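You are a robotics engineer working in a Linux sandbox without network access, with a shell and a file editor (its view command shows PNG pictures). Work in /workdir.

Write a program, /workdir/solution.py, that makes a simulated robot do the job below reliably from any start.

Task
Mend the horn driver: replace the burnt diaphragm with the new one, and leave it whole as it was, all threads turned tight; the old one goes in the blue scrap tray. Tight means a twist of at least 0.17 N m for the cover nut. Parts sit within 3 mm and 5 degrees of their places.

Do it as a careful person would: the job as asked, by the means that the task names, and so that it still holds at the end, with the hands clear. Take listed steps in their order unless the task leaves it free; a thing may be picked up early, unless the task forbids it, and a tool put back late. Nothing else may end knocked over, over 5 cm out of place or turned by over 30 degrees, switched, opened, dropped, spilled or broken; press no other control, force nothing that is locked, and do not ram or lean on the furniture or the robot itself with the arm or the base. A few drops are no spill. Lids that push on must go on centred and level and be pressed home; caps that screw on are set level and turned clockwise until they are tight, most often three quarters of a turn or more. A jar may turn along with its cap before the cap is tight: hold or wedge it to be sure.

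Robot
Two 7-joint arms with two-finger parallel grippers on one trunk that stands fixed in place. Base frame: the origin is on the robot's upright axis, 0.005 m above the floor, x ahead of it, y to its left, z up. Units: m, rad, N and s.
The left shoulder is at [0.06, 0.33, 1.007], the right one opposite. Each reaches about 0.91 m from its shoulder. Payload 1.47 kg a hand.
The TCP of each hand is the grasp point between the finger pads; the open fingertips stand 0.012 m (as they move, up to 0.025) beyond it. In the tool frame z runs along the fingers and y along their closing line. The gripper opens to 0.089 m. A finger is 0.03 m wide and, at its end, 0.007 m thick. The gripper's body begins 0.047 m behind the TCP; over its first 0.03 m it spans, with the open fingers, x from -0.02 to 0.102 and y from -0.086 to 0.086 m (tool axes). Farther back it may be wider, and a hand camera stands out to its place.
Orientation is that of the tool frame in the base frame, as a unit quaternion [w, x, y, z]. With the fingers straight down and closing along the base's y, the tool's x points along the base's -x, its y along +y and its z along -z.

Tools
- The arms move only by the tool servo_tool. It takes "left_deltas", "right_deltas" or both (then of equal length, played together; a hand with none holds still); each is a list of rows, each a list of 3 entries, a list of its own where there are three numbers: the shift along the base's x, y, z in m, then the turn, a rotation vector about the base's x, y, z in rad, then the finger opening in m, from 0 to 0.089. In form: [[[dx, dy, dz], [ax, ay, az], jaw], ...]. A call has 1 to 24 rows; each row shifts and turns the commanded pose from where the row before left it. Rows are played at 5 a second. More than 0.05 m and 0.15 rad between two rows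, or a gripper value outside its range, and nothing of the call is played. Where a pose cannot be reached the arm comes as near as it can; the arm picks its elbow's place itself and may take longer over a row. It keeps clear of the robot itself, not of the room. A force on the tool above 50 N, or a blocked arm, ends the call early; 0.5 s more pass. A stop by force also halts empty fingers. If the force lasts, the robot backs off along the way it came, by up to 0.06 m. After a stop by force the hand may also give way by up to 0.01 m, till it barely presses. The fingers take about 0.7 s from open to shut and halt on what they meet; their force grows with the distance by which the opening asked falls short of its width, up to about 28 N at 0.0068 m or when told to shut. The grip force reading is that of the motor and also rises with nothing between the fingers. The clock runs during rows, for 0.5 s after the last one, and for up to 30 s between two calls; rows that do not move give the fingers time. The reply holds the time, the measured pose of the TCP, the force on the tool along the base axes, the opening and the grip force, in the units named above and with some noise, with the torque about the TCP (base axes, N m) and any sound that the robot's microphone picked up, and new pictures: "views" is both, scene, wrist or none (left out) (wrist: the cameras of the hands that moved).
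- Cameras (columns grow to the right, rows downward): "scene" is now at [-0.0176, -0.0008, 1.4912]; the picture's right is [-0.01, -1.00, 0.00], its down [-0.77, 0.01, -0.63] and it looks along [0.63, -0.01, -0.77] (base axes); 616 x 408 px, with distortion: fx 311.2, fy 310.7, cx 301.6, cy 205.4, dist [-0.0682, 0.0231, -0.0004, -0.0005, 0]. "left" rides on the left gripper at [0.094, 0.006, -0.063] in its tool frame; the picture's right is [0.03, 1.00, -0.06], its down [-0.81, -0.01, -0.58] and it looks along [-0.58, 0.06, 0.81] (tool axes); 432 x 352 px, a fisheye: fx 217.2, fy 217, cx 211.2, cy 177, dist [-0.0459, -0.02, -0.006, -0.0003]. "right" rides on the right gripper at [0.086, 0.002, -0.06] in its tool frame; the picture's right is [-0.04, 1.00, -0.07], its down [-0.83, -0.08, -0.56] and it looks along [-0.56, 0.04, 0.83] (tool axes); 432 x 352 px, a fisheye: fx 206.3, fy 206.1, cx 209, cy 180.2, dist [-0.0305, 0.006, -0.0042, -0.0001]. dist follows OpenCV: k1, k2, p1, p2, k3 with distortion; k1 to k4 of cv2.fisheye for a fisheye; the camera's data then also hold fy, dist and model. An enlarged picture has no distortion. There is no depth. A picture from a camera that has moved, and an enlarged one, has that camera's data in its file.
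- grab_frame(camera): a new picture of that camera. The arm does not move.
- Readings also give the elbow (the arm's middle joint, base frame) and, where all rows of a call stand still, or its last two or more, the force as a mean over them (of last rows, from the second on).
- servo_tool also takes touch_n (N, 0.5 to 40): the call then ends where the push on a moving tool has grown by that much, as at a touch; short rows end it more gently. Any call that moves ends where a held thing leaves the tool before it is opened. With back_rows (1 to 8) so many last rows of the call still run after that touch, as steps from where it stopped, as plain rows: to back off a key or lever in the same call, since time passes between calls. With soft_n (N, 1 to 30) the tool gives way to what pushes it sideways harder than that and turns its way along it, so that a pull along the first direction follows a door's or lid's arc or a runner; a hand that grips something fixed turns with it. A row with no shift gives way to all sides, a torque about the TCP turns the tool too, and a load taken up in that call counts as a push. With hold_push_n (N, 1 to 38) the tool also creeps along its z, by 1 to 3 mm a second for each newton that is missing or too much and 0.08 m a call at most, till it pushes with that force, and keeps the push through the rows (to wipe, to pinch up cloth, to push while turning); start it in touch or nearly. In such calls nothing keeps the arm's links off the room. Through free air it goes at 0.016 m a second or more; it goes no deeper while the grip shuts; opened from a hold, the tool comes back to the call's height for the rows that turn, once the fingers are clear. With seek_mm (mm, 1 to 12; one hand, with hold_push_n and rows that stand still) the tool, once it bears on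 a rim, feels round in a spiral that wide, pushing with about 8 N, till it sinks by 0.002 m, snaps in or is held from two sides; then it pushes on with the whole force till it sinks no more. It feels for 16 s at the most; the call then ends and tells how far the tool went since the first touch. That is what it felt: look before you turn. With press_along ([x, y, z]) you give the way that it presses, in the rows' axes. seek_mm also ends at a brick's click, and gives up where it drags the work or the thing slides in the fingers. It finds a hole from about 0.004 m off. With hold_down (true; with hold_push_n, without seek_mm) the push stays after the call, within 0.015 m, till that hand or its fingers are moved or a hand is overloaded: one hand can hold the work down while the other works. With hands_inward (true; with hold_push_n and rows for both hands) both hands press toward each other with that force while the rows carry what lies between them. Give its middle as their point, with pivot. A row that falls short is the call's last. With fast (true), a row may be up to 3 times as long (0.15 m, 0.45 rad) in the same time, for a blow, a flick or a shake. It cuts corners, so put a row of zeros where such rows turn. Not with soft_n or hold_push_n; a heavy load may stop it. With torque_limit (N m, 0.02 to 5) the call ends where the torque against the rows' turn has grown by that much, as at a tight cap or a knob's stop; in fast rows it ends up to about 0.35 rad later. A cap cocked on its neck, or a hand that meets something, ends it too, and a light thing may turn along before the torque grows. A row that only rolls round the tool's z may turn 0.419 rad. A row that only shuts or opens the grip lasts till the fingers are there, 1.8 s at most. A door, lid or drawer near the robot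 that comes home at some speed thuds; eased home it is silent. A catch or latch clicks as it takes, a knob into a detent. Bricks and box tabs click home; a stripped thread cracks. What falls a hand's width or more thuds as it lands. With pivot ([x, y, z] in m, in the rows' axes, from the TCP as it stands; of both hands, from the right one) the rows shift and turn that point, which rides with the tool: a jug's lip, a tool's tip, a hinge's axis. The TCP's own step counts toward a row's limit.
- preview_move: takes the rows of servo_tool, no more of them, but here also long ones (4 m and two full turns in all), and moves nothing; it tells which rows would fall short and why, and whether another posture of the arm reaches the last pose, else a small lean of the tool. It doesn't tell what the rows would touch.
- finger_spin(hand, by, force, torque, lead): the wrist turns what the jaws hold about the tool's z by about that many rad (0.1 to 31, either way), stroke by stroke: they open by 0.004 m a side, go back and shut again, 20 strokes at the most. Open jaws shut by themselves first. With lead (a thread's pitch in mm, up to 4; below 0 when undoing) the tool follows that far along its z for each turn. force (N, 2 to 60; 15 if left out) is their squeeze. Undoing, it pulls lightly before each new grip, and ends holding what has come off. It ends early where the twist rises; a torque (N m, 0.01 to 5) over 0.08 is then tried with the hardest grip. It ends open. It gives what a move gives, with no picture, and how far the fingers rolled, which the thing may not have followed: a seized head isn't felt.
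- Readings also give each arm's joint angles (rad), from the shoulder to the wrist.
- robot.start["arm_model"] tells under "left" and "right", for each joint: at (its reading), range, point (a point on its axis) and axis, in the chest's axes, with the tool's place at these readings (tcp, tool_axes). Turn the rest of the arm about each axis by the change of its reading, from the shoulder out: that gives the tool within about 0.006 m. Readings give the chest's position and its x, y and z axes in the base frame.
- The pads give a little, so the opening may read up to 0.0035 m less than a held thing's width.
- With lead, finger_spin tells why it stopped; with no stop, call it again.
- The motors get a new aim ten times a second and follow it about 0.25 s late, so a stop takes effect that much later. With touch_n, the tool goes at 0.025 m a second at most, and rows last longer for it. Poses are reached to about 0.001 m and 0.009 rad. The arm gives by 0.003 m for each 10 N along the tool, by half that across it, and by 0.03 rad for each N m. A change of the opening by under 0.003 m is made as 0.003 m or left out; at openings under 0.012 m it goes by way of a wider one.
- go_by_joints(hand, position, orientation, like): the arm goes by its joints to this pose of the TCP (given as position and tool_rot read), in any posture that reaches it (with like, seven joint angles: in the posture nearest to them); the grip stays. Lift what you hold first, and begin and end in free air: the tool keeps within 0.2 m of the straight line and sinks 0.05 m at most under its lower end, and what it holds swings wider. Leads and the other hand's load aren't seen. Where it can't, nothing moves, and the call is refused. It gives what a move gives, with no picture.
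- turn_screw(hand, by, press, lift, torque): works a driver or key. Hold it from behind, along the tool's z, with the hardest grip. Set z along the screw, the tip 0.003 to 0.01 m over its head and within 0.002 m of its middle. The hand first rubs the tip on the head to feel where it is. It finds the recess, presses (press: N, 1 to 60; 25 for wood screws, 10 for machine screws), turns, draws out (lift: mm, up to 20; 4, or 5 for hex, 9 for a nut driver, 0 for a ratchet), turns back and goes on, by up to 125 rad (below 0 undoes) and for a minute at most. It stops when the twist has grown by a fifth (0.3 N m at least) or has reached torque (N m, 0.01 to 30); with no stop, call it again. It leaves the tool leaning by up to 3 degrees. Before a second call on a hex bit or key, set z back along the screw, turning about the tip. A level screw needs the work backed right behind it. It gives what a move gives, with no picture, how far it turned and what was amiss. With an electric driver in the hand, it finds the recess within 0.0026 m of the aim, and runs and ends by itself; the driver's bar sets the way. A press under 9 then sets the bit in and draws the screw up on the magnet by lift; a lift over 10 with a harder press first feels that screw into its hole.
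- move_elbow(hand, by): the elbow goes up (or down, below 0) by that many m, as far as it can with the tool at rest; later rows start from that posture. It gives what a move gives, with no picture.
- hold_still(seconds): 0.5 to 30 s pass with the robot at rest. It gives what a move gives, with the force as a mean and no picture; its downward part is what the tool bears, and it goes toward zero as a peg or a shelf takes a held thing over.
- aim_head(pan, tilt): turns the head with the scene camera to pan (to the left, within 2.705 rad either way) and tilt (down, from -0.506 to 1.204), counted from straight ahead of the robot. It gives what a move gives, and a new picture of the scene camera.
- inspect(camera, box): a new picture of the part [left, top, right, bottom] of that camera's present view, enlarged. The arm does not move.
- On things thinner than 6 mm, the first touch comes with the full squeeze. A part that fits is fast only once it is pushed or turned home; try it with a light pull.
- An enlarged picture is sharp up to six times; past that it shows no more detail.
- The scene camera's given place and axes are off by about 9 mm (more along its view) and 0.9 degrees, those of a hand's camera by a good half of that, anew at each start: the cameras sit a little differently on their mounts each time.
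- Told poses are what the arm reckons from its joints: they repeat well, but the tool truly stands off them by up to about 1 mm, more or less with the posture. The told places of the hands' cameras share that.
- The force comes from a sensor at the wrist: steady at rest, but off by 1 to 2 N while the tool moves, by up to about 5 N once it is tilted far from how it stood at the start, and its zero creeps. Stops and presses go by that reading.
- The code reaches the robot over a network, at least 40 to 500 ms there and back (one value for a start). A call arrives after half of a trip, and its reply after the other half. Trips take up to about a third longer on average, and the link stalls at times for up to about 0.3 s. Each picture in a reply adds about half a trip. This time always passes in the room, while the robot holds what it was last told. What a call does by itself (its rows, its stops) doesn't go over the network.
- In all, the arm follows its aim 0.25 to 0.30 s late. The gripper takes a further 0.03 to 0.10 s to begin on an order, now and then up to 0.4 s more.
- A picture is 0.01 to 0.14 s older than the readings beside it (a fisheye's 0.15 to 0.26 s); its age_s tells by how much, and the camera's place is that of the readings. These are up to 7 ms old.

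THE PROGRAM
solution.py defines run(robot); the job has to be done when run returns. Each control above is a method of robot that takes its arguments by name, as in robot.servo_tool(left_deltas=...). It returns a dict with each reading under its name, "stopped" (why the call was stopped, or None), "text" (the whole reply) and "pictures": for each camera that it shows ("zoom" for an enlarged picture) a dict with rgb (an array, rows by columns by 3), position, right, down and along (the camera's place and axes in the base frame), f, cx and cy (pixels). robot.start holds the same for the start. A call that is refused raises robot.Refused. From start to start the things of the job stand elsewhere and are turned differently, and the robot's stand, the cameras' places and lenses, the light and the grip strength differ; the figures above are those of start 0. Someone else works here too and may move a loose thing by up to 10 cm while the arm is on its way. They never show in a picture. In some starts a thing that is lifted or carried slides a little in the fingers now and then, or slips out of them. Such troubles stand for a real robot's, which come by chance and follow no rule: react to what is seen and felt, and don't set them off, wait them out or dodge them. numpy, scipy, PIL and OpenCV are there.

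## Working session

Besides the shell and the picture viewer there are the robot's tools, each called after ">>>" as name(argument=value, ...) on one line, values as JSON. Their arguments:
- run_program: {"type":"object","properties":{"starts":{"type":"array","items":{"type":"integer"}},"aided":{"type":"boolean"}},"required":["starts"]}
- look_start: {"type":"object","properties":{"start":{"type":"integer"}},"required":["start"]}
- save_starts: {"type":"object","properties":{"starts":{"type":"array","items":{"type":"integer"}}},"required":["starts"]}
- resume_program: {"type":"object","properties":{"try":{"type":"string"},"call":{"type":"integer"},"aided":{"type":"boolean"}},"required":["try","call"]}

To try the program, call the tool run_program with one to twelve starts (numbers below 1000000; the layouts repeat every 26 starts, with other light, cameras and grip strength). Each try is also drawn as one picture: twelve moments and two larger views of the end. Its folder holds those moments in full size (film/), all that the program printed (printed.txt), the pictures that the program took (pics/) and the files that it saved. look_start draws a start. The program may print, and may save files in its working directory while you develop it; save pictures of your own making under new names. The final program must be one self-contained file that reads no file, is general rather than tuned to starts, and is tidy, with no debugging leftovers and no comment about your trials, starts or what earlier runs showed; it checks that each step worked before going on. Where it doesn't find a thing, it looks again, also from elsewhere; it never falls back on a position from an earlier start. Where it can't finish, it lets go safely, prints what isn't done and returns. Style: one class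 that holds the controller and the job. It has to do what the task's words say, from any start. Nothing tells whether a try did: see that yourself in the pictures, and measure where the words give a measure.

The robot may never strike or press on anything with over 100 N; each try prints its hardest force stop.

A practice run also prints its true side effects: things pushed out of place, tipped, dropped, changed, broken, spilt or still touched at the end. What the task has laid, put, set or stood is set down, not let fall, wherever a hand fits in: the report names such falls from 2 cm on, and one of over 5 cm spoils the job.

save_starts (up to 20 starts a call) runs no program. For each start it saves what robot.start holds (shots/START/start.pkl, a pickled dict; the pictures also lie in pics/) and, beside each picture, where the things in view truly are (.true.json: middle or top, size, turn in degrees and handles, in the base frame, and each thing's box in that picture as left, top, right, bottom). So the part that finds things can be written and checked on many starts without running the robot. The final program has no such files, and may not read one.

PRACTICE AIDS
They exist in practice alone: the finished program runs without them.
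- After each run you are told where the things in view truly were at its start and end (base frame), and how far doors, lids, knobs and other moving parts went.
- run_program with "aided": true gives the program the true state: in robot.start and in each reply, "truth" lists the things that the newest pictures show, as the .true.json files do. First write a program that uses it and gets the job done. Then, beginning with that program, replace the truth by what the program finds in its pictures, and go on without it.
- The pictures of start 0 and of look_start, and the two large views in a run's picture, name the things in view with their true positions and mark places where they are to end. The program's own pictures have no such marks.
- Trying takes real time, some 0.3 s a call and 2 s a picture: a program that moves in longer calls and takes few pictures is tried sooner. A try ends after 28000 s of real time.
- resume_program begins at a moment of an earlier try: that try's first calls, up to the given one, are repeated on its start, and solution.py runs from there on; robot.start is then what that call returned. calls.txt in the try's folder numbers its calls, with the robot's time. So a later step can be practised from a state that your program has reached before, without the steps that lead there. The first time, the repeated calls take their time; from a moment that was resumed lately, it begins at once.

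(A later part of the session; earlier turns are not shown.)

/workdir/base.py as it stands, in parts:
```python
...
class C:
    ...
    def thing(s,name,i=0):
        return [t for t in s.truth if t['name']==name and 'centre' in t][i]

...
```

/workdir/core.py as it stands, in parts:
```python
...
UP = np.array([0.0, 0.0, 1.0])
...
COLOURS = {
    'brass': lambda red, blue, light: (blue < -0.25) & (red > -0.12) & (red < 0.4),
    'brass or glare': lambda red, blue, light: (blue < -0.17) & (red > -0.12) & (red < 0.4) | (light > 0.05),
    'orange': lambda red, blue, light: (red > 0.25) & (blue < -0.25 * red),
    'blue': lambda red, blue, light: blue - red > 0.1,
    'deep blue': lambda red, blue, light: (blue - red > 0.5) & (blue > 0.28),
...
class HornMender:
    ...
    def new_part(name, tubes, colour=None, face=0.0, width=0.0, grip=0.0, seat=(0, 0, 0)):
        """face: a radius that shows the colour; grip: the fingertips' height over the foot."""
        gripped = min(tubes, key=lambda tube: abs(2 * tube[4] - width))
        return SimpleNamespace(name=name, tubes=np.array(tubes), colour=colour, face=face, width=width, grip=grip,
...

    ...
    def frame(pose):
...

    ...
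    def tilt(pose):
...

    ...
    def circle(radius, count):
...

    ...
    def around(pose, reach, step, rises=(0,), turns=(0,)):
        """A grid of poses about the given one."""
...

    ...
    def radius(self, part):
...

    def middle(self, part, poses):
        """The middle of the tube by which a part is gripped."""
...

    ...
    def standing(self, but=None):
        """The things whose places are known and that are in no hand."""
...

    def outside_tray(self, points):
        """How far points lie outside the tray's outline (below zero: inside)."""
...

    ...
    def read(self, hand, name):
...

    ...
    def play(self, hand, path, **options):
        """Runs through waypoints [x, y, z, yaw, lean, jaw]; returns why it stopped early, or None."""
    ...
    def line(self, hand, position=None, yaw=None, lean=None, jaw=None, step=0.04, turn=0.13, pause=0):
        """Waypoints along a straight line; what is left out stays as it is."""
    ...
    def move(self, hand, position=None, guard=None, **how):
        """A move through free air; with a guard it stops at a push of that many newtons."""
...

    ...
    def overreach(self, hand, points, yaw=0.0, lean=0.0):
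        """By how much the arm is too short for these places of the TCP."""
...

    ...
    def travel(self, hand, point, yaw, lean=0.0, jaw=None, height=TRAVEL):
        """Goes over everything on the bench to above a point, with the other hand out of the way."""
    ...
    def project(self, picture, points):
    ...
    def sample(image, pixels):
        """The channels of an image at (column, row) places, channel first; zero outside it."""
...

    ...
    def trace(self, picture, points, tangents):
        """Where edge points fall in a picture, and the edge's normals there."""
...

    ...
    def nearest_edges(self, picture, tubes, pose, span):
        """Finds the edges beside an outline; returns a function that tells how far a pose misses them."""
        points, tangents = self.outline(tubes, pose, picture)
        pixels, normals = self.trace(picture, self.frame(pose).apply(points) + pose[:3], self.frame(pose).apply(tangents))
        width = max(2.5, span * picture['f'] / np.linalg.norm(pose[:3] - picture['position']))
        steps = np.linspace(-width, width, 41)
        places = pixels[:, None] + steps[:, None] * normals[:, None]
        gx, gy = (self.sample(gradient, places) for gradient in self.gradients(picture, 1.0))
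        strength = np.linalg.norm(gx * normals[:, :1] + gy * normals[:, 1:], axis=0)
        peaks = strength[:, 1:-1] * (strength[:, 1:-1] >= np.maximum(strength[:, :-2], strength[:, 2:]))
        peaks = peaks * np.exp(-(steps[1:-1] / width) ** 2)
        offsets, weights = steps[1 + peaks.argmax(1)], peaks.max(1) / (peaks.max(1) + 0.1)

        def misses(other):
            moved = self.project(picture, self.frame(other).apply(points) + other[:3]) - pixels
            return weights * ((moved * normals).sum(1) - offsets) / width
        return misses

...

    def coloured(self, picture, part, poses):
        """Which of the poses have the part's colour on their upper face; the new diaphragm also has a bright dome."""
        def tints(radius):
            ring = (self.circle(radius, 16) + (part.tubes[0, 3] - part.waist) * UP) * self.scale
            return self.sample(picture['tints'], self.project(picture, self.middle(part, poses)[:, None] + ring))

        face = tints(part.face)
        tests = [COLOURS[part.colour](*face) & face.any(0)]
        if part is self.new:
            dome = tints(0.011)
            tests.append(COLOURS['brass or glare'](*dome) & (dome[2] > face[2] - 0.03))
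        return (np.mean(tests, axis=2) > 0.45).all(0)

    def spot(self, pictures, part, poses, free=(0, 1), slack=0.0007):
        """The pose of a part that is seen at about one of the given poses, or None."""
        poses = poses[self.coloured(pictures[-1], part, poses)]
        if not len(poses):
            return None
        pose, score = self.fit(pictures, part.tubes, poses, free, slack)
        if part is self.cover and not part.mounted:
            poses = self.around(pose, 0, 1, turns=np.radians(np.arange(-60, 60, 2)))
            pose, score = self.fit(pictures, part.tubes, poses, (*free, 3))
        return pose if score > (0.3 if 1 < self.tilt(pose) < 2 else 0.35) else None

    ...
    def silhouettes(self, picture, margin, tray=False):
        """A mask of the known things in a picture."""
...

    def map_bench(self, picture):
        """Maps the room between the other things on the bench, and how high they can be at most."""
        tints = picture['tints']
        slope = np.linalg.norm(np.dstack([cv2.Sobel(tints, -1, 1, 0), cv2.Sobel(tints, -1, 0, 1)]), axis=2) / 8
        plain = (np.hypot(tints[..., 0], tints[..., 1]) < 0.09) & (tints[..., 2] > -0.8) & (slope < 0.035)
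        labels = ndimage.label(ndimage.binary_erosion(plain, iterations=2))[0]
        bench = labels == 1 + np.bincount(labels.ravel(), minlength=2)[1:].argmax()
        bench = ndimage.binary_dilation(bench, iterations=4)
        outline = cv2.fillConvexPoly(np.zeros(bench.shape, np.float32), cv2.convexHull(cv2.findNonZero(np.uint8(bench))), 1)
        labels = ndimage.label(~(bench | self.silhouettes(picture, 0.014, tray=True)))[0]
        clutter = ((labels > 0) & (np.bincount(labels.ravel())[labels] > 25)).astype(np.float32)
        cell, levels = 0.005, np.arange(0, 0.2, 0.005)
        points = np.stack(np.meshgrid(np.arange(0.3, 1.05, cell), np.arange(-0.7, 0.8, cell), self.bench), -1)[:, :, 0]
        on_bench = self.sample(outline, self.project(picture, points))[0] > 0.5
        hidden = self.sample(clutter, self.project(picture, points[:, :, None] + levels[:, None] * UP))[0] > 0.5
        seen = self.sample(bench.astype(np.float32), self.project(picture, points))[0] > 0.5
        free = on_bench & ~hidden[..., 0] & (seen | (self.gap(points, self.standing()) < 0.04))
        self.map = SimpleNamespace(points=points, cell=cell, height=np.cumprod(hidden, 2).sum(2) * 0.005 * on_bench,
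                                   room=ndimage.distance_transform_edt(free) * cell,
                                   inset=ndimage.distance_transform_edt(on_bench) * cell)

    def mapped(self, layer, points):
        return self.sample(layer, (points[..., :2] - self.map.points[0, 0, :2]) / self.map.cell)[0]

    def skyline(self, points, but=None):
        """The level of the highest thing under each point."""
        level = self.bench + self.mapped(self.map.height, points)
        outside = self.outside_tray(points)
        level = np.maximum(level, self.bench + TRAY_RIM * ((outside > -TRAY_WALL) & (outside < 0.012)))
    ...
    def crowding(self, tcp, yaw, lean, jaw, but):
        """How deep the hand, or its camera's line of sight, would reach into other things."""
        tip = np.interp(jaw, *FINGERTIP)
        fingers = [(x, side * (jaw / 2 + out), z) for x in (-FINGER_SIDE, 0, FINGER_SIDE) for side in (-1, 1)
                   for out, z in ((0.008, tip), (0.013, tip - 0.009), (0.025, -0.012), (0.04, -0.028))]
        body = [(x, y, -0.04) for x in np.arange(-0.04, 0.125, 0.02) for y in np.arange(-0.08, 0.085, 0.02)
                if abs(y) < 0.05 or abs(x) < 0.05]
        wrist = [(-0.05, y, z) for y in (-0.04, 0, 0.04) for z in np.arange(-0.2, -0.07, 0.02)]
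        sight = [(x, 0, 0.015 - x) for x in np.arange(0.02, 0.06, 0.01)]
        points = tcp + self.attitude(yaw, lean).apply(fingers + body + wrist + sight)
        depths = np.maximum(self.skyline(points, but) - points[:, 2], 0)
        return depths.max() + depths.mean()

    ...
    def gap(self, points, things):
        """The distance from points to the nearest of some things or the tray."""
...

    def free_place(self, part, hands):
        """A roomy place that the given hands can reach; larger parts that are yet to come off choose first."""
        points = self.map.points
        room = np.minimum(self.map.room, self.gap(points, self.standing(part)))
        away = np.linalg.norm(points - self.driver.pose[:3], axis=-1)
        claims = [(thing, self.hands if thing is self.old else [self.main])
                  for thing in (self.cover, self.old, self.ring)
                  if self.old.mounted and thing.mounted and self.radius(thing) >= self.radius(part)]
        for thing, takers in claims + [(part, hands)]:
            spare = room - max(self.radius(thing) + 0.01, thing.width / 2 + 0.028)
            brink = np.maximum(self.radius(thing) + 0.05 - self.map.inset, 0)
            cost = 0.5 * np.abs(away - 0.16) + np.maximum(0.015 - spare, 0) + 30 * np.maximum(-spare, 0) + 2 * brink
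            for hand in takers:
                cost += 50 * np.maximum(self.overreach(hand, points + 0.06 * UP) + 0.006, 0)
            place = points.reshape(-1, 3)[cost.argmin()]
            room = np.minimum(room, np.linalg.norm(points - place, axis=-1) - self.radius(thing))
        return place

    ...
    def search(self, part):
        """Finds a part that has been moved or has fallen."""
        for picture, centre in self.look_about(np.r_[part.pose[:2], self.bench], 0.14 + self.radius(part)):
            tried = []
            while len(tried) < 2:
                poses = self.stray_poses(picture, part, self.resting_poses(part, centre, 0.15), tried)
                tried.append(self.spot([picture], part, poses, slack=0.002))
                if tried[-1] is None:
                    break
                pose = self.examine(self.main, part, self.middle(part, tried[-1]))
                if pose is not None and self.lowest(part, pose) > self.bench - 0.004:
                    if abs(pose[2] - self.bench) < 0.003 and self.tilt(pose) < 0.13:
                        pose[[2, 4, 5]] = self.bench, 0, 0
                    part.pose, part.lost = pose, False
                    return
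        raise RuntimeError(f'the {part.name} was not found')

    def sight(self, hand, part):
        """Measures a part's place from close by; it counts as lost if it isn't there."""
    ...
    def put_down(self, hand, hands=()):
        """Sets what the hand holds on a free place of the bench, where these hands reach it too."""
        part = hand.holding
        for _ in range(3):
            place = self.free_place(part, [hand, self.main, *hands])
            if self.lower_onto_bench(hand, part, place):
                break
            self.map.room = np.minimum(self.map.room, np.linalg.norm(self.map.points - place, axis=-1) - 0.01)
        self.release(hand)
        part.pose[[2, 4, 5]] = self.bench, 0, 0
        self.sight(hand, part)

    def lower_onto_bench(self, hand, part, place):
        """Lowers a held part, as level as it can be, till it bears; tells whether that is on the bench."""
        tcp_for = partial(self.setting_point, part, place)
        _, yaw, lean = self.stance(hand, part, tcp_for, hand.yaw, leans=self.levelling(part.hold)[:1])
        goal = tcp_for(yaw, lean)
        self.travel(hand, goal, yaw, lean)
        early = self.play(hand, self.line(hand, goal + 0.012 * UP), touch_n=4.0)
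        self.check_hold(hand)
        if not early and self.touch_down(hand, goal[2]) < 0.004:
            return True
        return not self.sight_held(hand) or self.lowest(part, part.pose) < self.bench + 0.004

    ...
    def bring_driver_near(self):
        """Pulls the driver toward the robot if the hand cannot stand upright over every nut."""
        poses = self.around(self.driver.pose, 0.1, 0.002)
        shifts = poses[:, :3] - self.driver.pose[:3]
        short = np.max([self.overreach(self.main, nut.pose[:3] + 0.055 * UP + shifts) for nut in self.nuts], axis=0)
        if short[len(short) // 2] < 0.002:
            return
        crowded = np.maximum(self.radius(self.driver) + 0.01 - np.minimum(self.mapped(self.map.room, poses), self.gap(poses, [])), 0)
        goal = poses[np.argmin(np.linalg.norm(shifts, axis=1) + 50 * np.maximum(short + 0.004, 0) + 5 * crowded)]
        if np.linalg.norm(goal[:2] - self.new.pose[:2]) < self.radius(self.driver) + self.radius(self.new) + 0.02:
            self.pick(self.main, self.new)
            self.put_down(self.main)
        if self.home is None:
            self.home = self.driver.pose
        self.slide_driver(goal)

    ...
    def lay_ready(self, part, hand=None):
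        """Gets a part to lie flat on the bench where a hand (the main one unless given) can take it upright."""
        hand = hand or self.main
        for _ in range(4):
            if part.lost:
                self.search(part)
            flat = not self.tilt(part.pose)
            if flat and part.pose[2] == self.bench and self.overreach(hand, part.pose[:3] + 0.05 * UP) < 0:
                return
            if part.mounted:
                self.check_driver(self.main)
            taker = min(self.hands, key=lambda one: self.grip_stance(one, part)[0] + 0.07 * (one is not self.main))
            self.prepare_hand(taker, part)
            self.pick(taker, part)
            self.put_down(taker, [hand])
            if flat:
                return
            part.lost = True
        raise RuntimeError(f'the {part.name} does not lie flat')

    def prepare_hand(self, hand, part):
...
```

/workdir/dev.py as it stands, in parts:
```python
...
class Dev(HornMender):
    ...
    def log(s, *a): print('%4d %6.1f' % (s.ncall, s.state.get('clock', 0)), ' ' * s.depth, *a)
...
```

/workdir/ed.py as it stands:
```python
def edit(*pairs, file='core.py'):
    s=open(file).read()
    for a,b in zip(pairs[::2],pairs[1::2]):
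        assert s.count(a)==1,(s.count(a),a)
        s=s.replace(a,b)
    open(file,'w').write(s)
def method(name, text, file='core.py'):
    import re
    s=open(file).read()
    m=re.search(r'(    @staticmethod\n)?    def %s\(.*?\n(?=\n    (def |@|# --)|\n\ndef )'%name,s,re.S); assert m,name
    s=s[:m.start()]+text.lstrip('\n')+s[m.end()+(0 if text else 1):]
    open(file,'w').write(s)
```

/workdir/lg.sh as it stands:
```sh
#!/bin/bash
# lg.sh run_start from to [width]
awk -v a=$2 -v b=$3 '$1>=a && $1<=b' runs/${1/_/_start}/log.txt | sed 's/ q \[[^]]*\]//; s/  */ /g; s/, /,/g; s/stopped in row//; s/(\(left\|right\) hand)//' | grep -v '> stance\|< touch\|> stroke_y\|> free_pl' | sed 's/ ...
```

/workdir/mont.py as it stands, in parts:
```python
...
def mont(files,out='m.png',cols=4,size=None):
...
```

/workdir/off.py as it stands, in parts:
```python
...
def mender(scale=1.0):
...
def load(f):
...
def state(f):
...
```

```bash
cd /workdir; cat > p16.py <<'EOF'
from ed import *
method('coloured','''
    def coloured(self, picture, part, poses):
        """Which of the poses have the part's colour on their upper face.

        The new diaphragm must also have its bright dome, and a nut some brass that is free of glare."""
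        def tints(radius, level=part.tubes[0, 3]):
            ring = (self.circle(radius, 16) + (level - part.waist) * UP) * self.scale
            return self.sample(picture['tints'], self.project(picture, self.middle(part, poses)[:, None] + ring))

        face = tints(part.face)
        right = (COLOURS[part.colour](*face) & face.any(0)).mean(1) > 0.45
        if part is self.new:
            dome = tints(0.011)
            right &= (COLOURS['brass or glare'](*dome) & (dome[2] > face[2] - 0.03)).mean(1) > 0.45
        if part.threaded and not part.mounted:
            right &= COLOURS['brass'](*tints(part.face, part.tubes[0, 2])).mean(1) > 0.15
        return right
''')
edit("(blue < -0.25) & (red > -0.12)","(blue < -0.36) & (red > -0.12)",
"def spot(self, pictures, part, poses, free=(0, 1), slack=0.0007):","def spot(self, pictures, part, poses, free=(0, 1), slack=0.0007, least=None):",
"score > (0.3 if 1 < self.tilt(pose) < 2 else 0.35)","score > (least or (0.46 if part.threaded else 0.35))",
"tried.append(self.spot([picture], part, poses, slack=0.002))","tried.append(self.spot([picture], part, poses, slack=0.002, least=0.3))",
"sight = [(x, 0, 0.015 - x) for x in np.arange(0.02, 0.06, 0.01)]","sight = [(jaw / 2 + x, 0, 0.02 - 1.5 * x) for x in (0.02, 0.03, 0.04)]",
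"""        part.pose[[2, 4, 5]] = self.bench, 0, 0
        self.sight(hand, part)
""","""        part.pose[[2, 4, 5]] = self.bench, 0, 0
""",
"""            if flat:
                return
            part.lost = True
""","""            if flat:
                self.sight(taker, part)
                return
            part.lost = True
""",
"""        self.travel(hand, goal, yaw, lean)
        early = self.play(""","""        self.carry(hand, goal, yaw, lean)
        early = self.play(""",
"""    def lower_onto_bench(""","""    def carry(self, hand, goal, yaw, lean):
        \"\"\"Takes a held part to above a place; a nut from the bench stays low where the way is clear.\"\"\"
        path = self.line(hand, goal + 0.025 * UP, yaw, lean, step=0.015)
        low = hand.holding.threaded and hand.position[2] < self.bench + 0.07
        if low and not any(self.crowding(point[:3] - 0.012 * UP, *point[3:5], 0.03, None) for point in path):
            self.move(hand, path[-1][:3], yaw=yaw, lean=lean, guard=8)
        else:
            self.travel(hand, goal, yaw, lean)

    def lower_onto_bench(""",
"""            for hand in takers:
""","""            if thing.threaded:      # a nut that slips bounces far
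                cost += 0.8 * np.maximum(0.15 - self.map.inset, 0) + 0.3 * np.maximum(0.03 - spare, 0)
                cost += 0.15 * np.linalg.norm(points[..., :2] - thing.pose[:2], axis=-1)
            for hand in takers:
""")
EOF
python3 p16.py; cat park.py; cat > col5.py <<'EOF'
from off import *
from multiprocessing import Pool
def fit(f):
    d=pickle.load(open(f,'rb'))
    if not d['part'].startswith('nut'): return []
    d=load(f); m=mender(d['scale']); p=d['pics'][-1]; m.new=None; nut=m.new_part('nut', core.NUT, 'brass or glare', 0.007, 0.021)
    T=[t for t in d['truth'] if t['name']=='cover nut' and 'centre' in t]
    true=bool(T) and min(np.linalg.norm(d['pose'][:2]-t['centre'][:2]) for t in T)<0.02
    return [(true,d['who'],f,m.coloured(p,nut,m.around(d['pose'],0.006,0.003)).sum())]
if __name__=='__main__':
    R=sum(Pool(2).map(fit,glob.glob('runs/02[5-7]*/f[0-9]*.pkl')),[])
    for key in sorted({r[:2] for r in R}): v=sorted(int(r[3]) for r in R if r[:2]==key); print(key,len(v),v[:9] if key[0] else v[-12:])
EOF
python3 col5.py
```

```text
import pickle,sys,glob,json,numpy as np,cv2,core,off
from types import SimpleNamespace as NS
from mont import mont
def build(s):
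    fs=glob.glob('runs/013_start%d/s0029.pkl'%s)
    st=pickle.load(open('shots/%d/start.pkl'%s,'rb'))
    if fs:
        m=off.state(fs[0]); f=[f for f in sorted(glob.glob('runs/013_start%d/pics/0[234]?_zoom.png'%s)) if json.load(open(f[:-3]+'json'))['position'][2]>1.4][-1]
        pic=json.load(open(f[:-3]+'json')); pic=pic.get('camera',pic); pic={k:np.array(v) if isinstance(v,list) else v for k,v in pic.items()}; pic['rgb']=cv2.imread(f)[...,::-1].copy()
        p=m.develop(m.head,pic); m.map_bench(p); return m,p
    m=core.HornMender(NS(start=st)); d=pickle.load(open('runs/010_start%d/p01_scene.pkl'%s,'rb'))
    T={t['name']:t for t in d['truth']}; t=T['horn driver magnet']; m.bench=t['foot_top_z'][0]; m.scale=t['size'][0]/0.126
    pic=d['pic']; ti=m.tints(pic['rgb']).reshape(-1,3); ti=ti[(np.abs(ti[:,:2])<0.3).all(1)]; m.head.white=np.median(ti[ti[:,2]>np.percentile(ti[:,2],88)],0)
    wide=pickle.load(open('runs/010_start%d/p02_wide.pkl'%s,'rb'))['pic']
    m.overview=lambda pan=0:m.develop(m.head,wide); m.zoom=lambda *a:m.develop(m.head,wide)
    m.survey_driver(); m.head.fix[:3]+=m.axes(wide)@np.r_[t['centre'][:2]-m.driver.pose[:2],0]; m.survey_driver()
    t=T['blue scrap tray']; m.tray=NS(pose=np.r_[t.get('top',t.get('centre'))[:2],m.bench,np.radians(t['yaw']),0,0],size=np.array(t['size'][:2])+0.009*('top' in t))
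    m.new.pose=np.r_[T['new diaphragm']['centre'][:2],m.bench,0,0,0]
    p=m.overview(); m.map_bench(p); return m,p
if __name__=='__main__':
  ims=[]
  for s in map(int,sys.argv[1:]):
    m,p=build(s); pickle.dump((m.__dict__ and {k:v for k,v in m.__dict__.items() if k not in('overview','zoom','robot')}),open('lay%d.pkl'%s,'wb'))
    m.slide_driver=m.set_driver; m.bring_driver_near()
    X,Y=np.meshgrid(np.arange(0.9,0.45,-0.0016),np.arange(0.7,-0.3,-0.0016),indexing='ij'); P=np.dstack([X,Y,X*0+m.bench])
    im=m.sample(p['rgb'][...,::-1].astype(np.float32),m.project(p,P)).transpose(1,2,0).astype(np.uint8).copy()
    im[m.mapped(m.map.room,P)<0.001]//=2
    for h in m.hands: im[np.abs(m.overreach(h,P+0.06*core.UP))<0.001]=(0,255,0)
    px=lambda q:(int((0.7-q[1])/0.0016),int((0.9-q[0])/0.0016))
    cv2.circle(im,px(m.driver.pose),int(m.radius(m.driver)/0.0016),(255,255,0),1)
    for part in [*m.nuts,m.cover,m.ring,m.old]:
        part.mounted=False; part.pose[:3]=m.free_place(part,m.hands if part is m.old else [m.main])
        cv2.circle(im,px(part.pose),int(m.radius(part)/0.0016),(0,0,255) if part is not m.old else (0,0,0),2)
    cv2.putText(im,str(s),(3,20),0,0.7,(0,255,255),2); ims.append(im)
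  mont(ims,cols=3)
(np.False_, 'examine') 30 [0, 0, 0, 0, 0, 0, 0, 0, 0, 0, 0, 0]
(np.False_, 'fasten') 3 [17, 17, 18]
(np.False_, 'search') 42 [0, 0, 0, 0, 0, 0, 0, 0, 1, 8, 8, 8]
(np.False_, 'sight') 2 [16, 22]
(np.False_, 'sight_held') 6 [17, 17, 17, 17, 18, 18]
(np.True_, 'examine') 19 [19, 19, 20, 23, 23, 23, 23, 23, 24]
(np.True_, 'fasten') 53 [15, 15, 15, 15, 16, 16, 16, 16, 16]
(np.True_, 'search') 19 [15, 19, 19, 19, 19, 19, 20, 20, 21]
(np.True_, 'sight') 178 [9, 9, 9, 10, 15, 15, 15, 16, 16]
(np.True_, 'sight_held') 103 [15, 15, 16, 16, 16, 16, 16, 16, 16]
(np.True_, 'sight_marks') 285 [0, 0, 0, 1, 1, 3, 7, 7, 7]
```

```bash
cd /workdir; cat > park2.py <<'EOF'
import sys,glob,numpy as np,cv2,core,off,re
from mont import mont
ims=[]
for r in sys.argv[1:]:
    D='runs/'+r.replace('_','_start'); L=open(D+'/log.txt').read()
    call=int(re.search(r'(\d+) +\S+ +===== bring',L)[1]); m=off.state(D+'/s%04d.pkl'%call)
    p=off.load(D+'/f%03d.pkl'%int(re.search(r'fit#(\d+) from_head new',L)[1]))['pics'][0]
    m.slide_driver=m.set_driver; m.bring_driver_near()
    X,Y=np.meshgrid(np.arange(0.9,0.45,-0.002),np.arange(0.68,-0.3,-0.002),indexing='ij'); P=np.dstack([X,Y,X*0+m.bench])
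    im=m.sample(p['rgb'][...,::-1].astype(np.float32),m.project(p,P)).transpose(1,2,0).astype(np.uint8).copy()
    im[m.mapped(m.map.room,P)<0.001]//=2
    for h in m.hands: im[np.abs(m.overreach(h,P+0.06*core.UP))<0.001]=(0,255,0)
    px=lambda q:(int((0.68-q[1])/0.002),int((0.9-q[0])/0.002))
    cv2.circle(im,px(m.driver.pose),int(m.radius(m.driver)/0.002),(255,255,0),1)
    for part in [*m.nuts,m.cover,m.ring,m.old]:
        part.mounted=False; part.pose[:3]=m.free_place(part,m.hands if part is m.old else [m.main])
        cv2.circle(im,px(part.pose),int(m.radius(part)/0.002),(0,255,255) if part.threaded else (0,0,255) if part is not m.old else (0,0,0),2)
    cv2.putText(im,r,(3,20),0,0.7,(0,255,255),2); ims.append(im)
mont(ims,cols=3)
EOF
python3 park2.py 027_{26,27,28,29,30,31,32,33,34,35,36,37}
```

```text
(no output)
```

View /workdir/m.png

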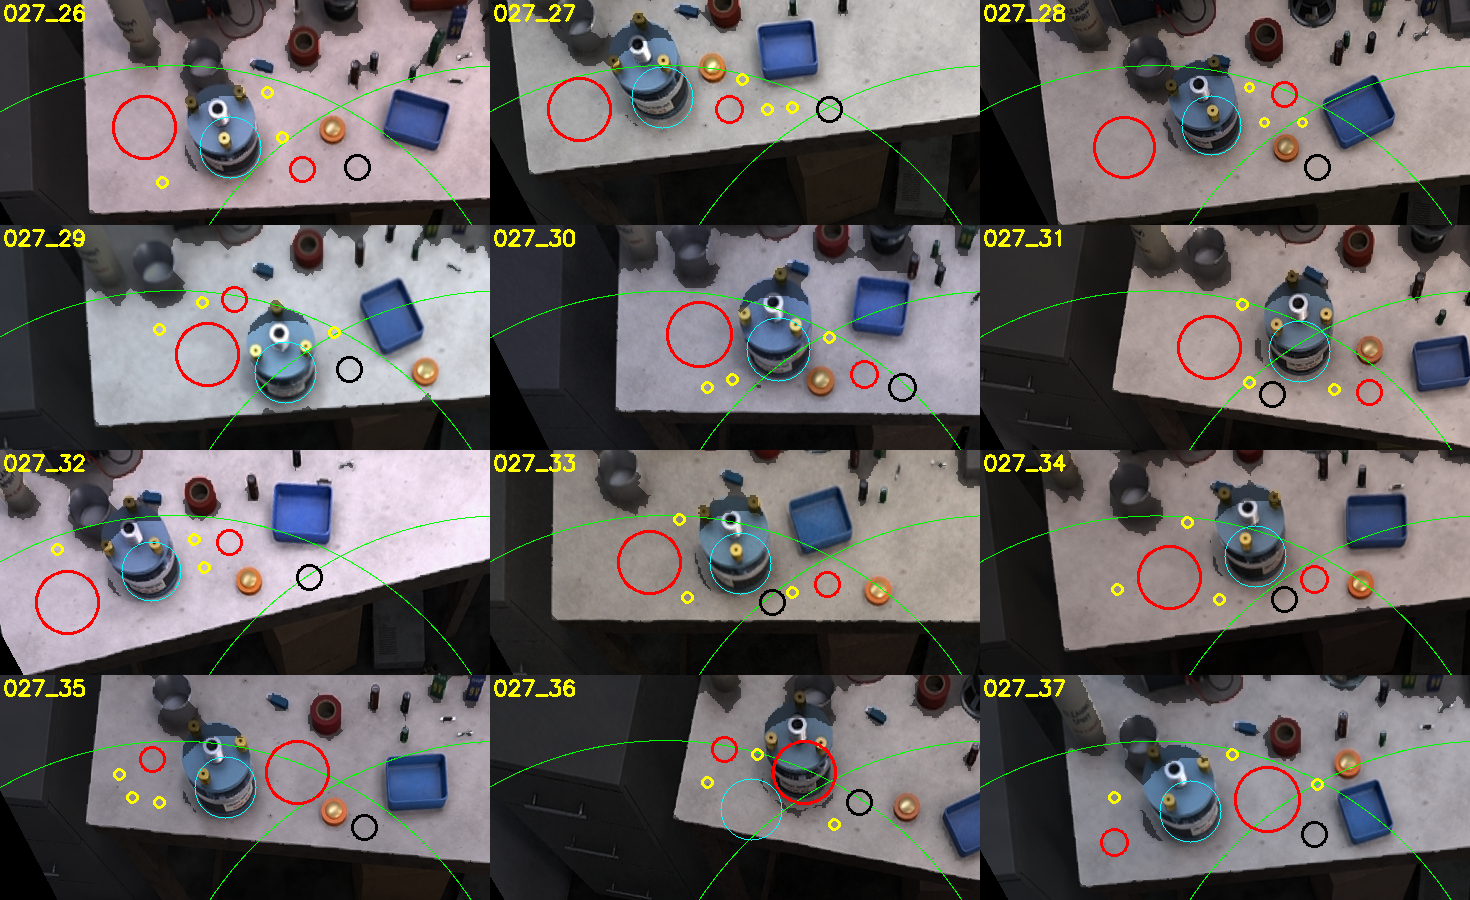

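```bash
cd /workdir; cat > p17.py <<'EOF'
from ed import *
edit("""            cost = 0.5 * np.abs(away - 0.16) + np.maximum(0.015 - spare, 0) + 30 * np.maximum(-spare, 0) + 2 * brink
""","""            cost = 0.3 * np.abs(away - 0.12 - 1.8 * self.radius(thing)) + 2 * brink
            cost += np.maximum(0.015 - spare, 0) + 30 * np.maximum(-spare, 0)
""",
"""                cost += 0.8 * np.maximum(0.15 - self.map.inset, 0) + 0.3 * np.maximum(0.03 - spare, 0)
                cost += 0.15 * np.linalg.norm(points[..., :2] - thing.pose[:2], axis=-1)
""","""                cost += np.maximum(0.15 - self.map.inset, 0) + 0.1 * np.linalg.norm(points - thing.pose[:3], axis=-1)
""")
EOF
python3 p17.py; sed -i 's/0\.002)/0.0025)/g; s/0\.002,/0.0025,/g' park2.py; python3 park2.py 027_{26,27,28,29,30,31,32,33,34,35,36,37}
```

```text
(no output)
```

View /workdir/m.png

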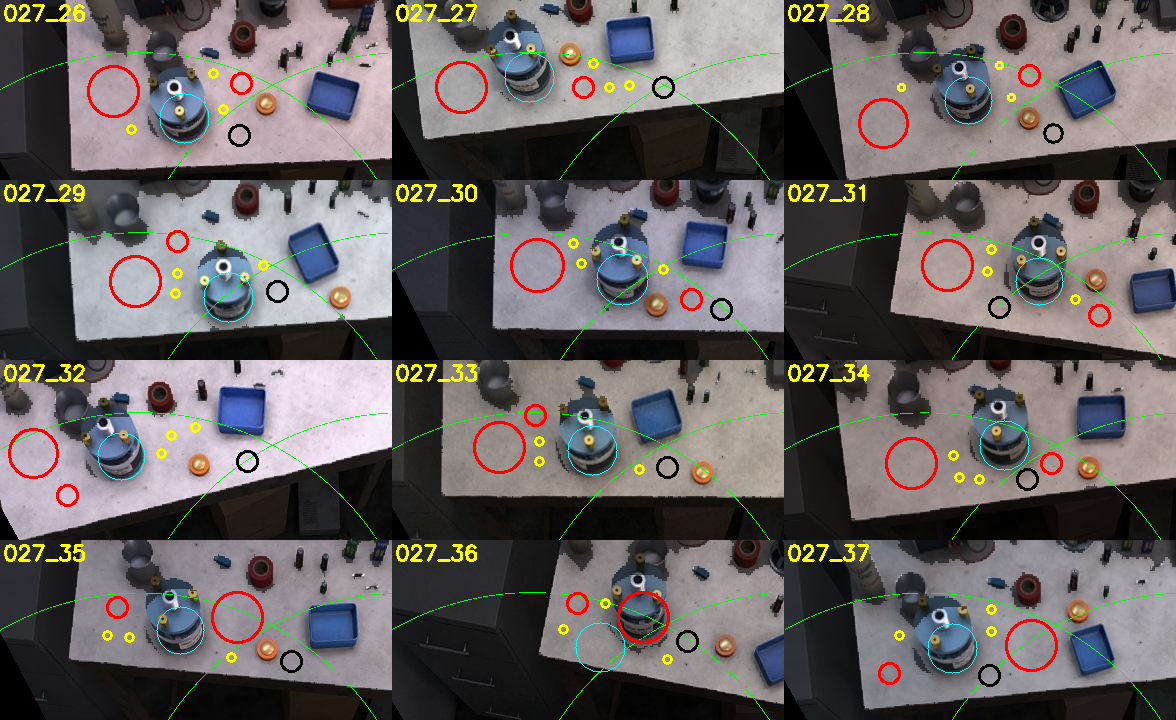

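```bash
cd /workdir; grep -h -A1 "===== bring" runs/027_start*/log.txt | grep slide | cut -c1-120; cat > t4.py <<'EOF'
from off import *
m=state('runs/027_start36/s0028.pkl'); print(m.driver.pose, m.main.name)
poses = m.around(m.driver.pose, 0.1, 0.02); shifts = poses[:, :3] - m.driver.pose[:3]
short = np.max([m.overreach(m.main, nut.pose[:3] + 0.055 * core.UP + shifts) for nut in m.nuts], axis=0)
for v in (short,m.mapped(m.map.room,poses)): print((v.reshape(11,11).T[6::-1,:3:-1]*1000).astype(int))
EOF
python3 t4.py
```

```text
  29   49.9  > slide_driver [0.7055 0.3358 0.7522 0.0103 0.     0.    ]
  29   55.3  > slide_driver [0.647  0.0405 0.7595 0.2037 0.     0.    ]
  29   64.4  > slide_driver [0.6861 0.1286 0.7609 0.9722 0.     0.    ]
  29   54.1  > slide_driver [ 0.6308  0.1577  0.7531 -0.1036  0.      0.    ]Traceback (most recent call last):
  File "/workdir/t4.py", line 2, in <module>
    m=state('runs/027_start36/s0028.pkl'); print(m.driver.pose, m.main.name)
  File "/workdir/off.py", line 13, in state
    m=object.__new__(core.HornMender); m.__dict__.update(pickle.load(open(f,'rb'))); return m
                                                                     ~~~~^^^^^^^^
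FileNotFoundError: [Errno 2] No such file or directory: 'runs/027_start36/s0028.pkl'
```

```bash
cd /workdir; sed -i 's/s0028/s0029/' t4.py; python3 t4.py; ./lg.sh 027_36 29 46 120 | grep "\. l" | sed -n 5,12p
```

```text
[ 0.7108  0.0577  0.7531 -0.1036  0.      0.    ] left
[[ 41  46  52  58  64  71  78]
 [ 22  27  33  39  46  53  60]
 [  3   8  14  20  27  34  42]
 [-15 -10  -4   2   9  16  24]
 [-34 -28 -22 -16  -9  -1   6]
 [-53 -47 -41 -34 -27 -19 -11]
 [-72 -66 -59 -52 -45 -37 -29]]
[[42 36 39 51 67 83 76]
 [27 16 23 40 59 74 62]
 [17  0 17 34 48 56 48]
 [22  5  7 22 31 36 31]
 [33 19  5  5 15 17 13]
 [47 33 19  5  0  0  5]
 [30 33 33 19 12  8 22]]
 37 73.2 . l 3 {} [0.7116,0.0561,0.8714] F [0.2,0.3,-0.1] w 0.0448 0.2 
 38 74.4 . l 3 {} [0.7114,0.0572,0.8704] F [0.1,0.0,0.1] w 0.0448 0.0 
 39 77.0 . l 10 {'touch_n': 6} [0.7119,0.0571,0.8467] F [0.3,0.1,0.0] w 0.0448 0.0 
 40 78.6 . l 3 {} [0.7109,0.0582,0.8467] F [-2.5,2.6,1.1] w 0.0326 28.5 
 41 80.8 . l 8 {} [0.7109,0.058,0.847] F [0.9,2.7,-9.0] w 0.0326 27.8 
 42 86.2 . l 24 {'touch_n': 28} [0.6677,0.1059,0.8496] F [5.4,-6.6,-9.9] w 0.0317 27.9 
 43 91.1 . l 22 {'touch_n': 28} [0.6308,0.1515,0.8498] F [5.6,-7.7,-10.9] w 0.0317 27.7 
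 44 92.7 . l 5 {'touch_n': 28} [0.6291,0.1558,0.8497] F [3.0,-9.8,-10.5] w 0.0317 27.9 
```

```bash
cd /workdir; cat > p18.py <<'EOF'
from ed import *
method('map_bench','''
    def map_bench(self, picture):
        """Maps the room between the other things on the bench, and how high they can be at most."""
        tints = picture['tints']
        colour = np.hypot(tints[..., 0], tints[..., 1])
        slope = np.linalg.norm(np.dstack([cv2.Sobel(tints, -1, 1, 0), cv2.Sobel(tints, -1, 0, 1)]), axis=2) / 8
        plain = (colour < 0.09) & (tints[..., 2] > -0.8) & (slope < 0.035)
        labels = ndimage.label(ndimage.binary_erosion(plain, iterations=2))[0]
        bench = labels == 1 + np.bincount(labels.ravel(), minlength=2)[1:].argmax()
        bench = ndimage.binary_dilation(bench, iterations=4)
        outline = cv2.fillConvexPoly(np.uint8(bench), cv2.convexHull(cv2.findNonZero(np.uint8(bench))), 1)
        labels = ndimage.label(~(bench | self.silhouettes(picture, 0.014, tray=True)))[0]
        clutter = (labels > 0) & (np.bincount(labels.ravel())[labels] > 25)

        def within(mask, places):
            return self.sample(mask.astype(np.float32), self.project(picture, places))[0] > 0.5

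        cell, levels = 0.005, np.arange(0, 0.2, 0.005)
        points = np.stack(np.meshgrid(np.arange(0.3, 1.05, cell), np.arange(-0.7, 0.8, cell), self.bench), -1)[:, :, 0]
        on_bench = within(outline, points)
        shadow = (self.gap(points, [self.driver]) < 0.04) & (points[..., 0] < self.driver.pose[0] + 0.02)
        hidden = within(clutter, points[:, :, None] + levels[:, None] * UP)
        hidden[shadow & within(colour < 0.15, points)] = False
        free = on_bench & ~hidden[..., 0] & (within(bench, points) | (self.gap(points, self.standing()) < 0.04))
        self.map = SimpleNamespace(points=points, cell=cell, height=np.cumprod(hidden, 2).sum(2) * 0.005 * on_bench,
                                   room=ndimage.distance_transform_edt(free) * cell,
                                   inset=ndimage.distance_transform_edt(on_bench) * cell)
''')
edit("""        crowded = np.maximum(self.radius(self.driver) + 0.01 - np.minimum(self.mapped(self.map.room, poses), self.gap(poses, [])), 0)
""","""        room = np.minimum(self.mapped(self.map.room, poses), self.outside_tray(poses))
        crowded = np.maximum(self.radius(self.driver) + 0.01 - room, 0)
""",
"""        pixels, normals = self.trace(picture, self.frame(pose).apply(points) + pose[:3], self.frame(pose).apply(tangents))
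""","""        frame = self.frame(pose)
        pixels, normals = self.trace(picture, frame.apply(points) + pose[:3], frame.apply(tangents))
""")
EOF
python3 p18.py; awk 'length>120{print FILENAME": "FNR}' core.py; sed -i 's/    m.slide_driver=m.set_driver; m.bring_driver_near()/    m.map_bench(p); m.slide_driver=m.set_driver; h=m.driver.pose; m.bring_driver_near(); print(r,(m.driver.pose-h)[:2],end="; ")/' park2.py; python3 park2.py 027_{26,27,28,29,30,31,32,33,34,35,36,37}
```

```text
027_26 [0. 0.]; 027_27 [-0.012 -0.002]; 027_28 [0. 0.]; 027_29 [0. 0.]; 027_30 [0. 0.]; 027_31 [-0.01   0.004]; 027_32 [0. 0.]; 027_33 [0. 0.]; 027_34 [-0.006  0.004]; 027_35 [0. 0.]; 027_36 [-0.056  0.016]; 027_37 [0. 0.]; 
```

View /workdir/m.png

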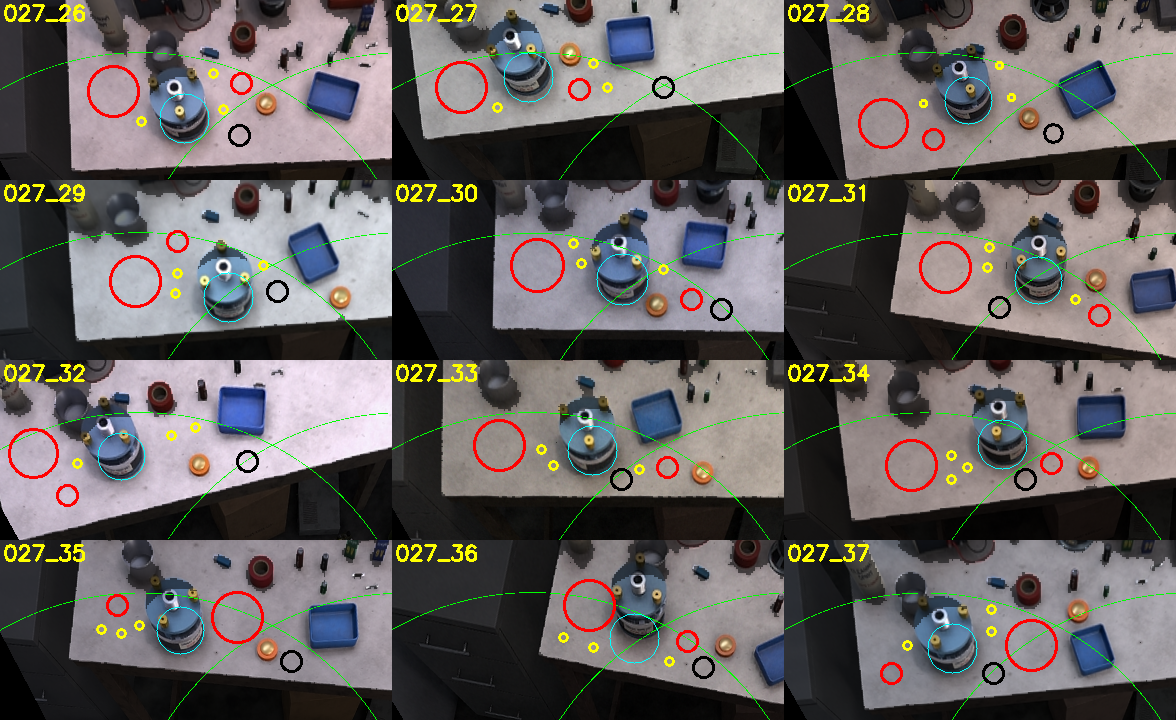

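```bash
cd /workdir; cat core.py dev.py > solution.py; python3 -c "import solution"; cp core.py core_bak28.py
```

```text
(no output)
```

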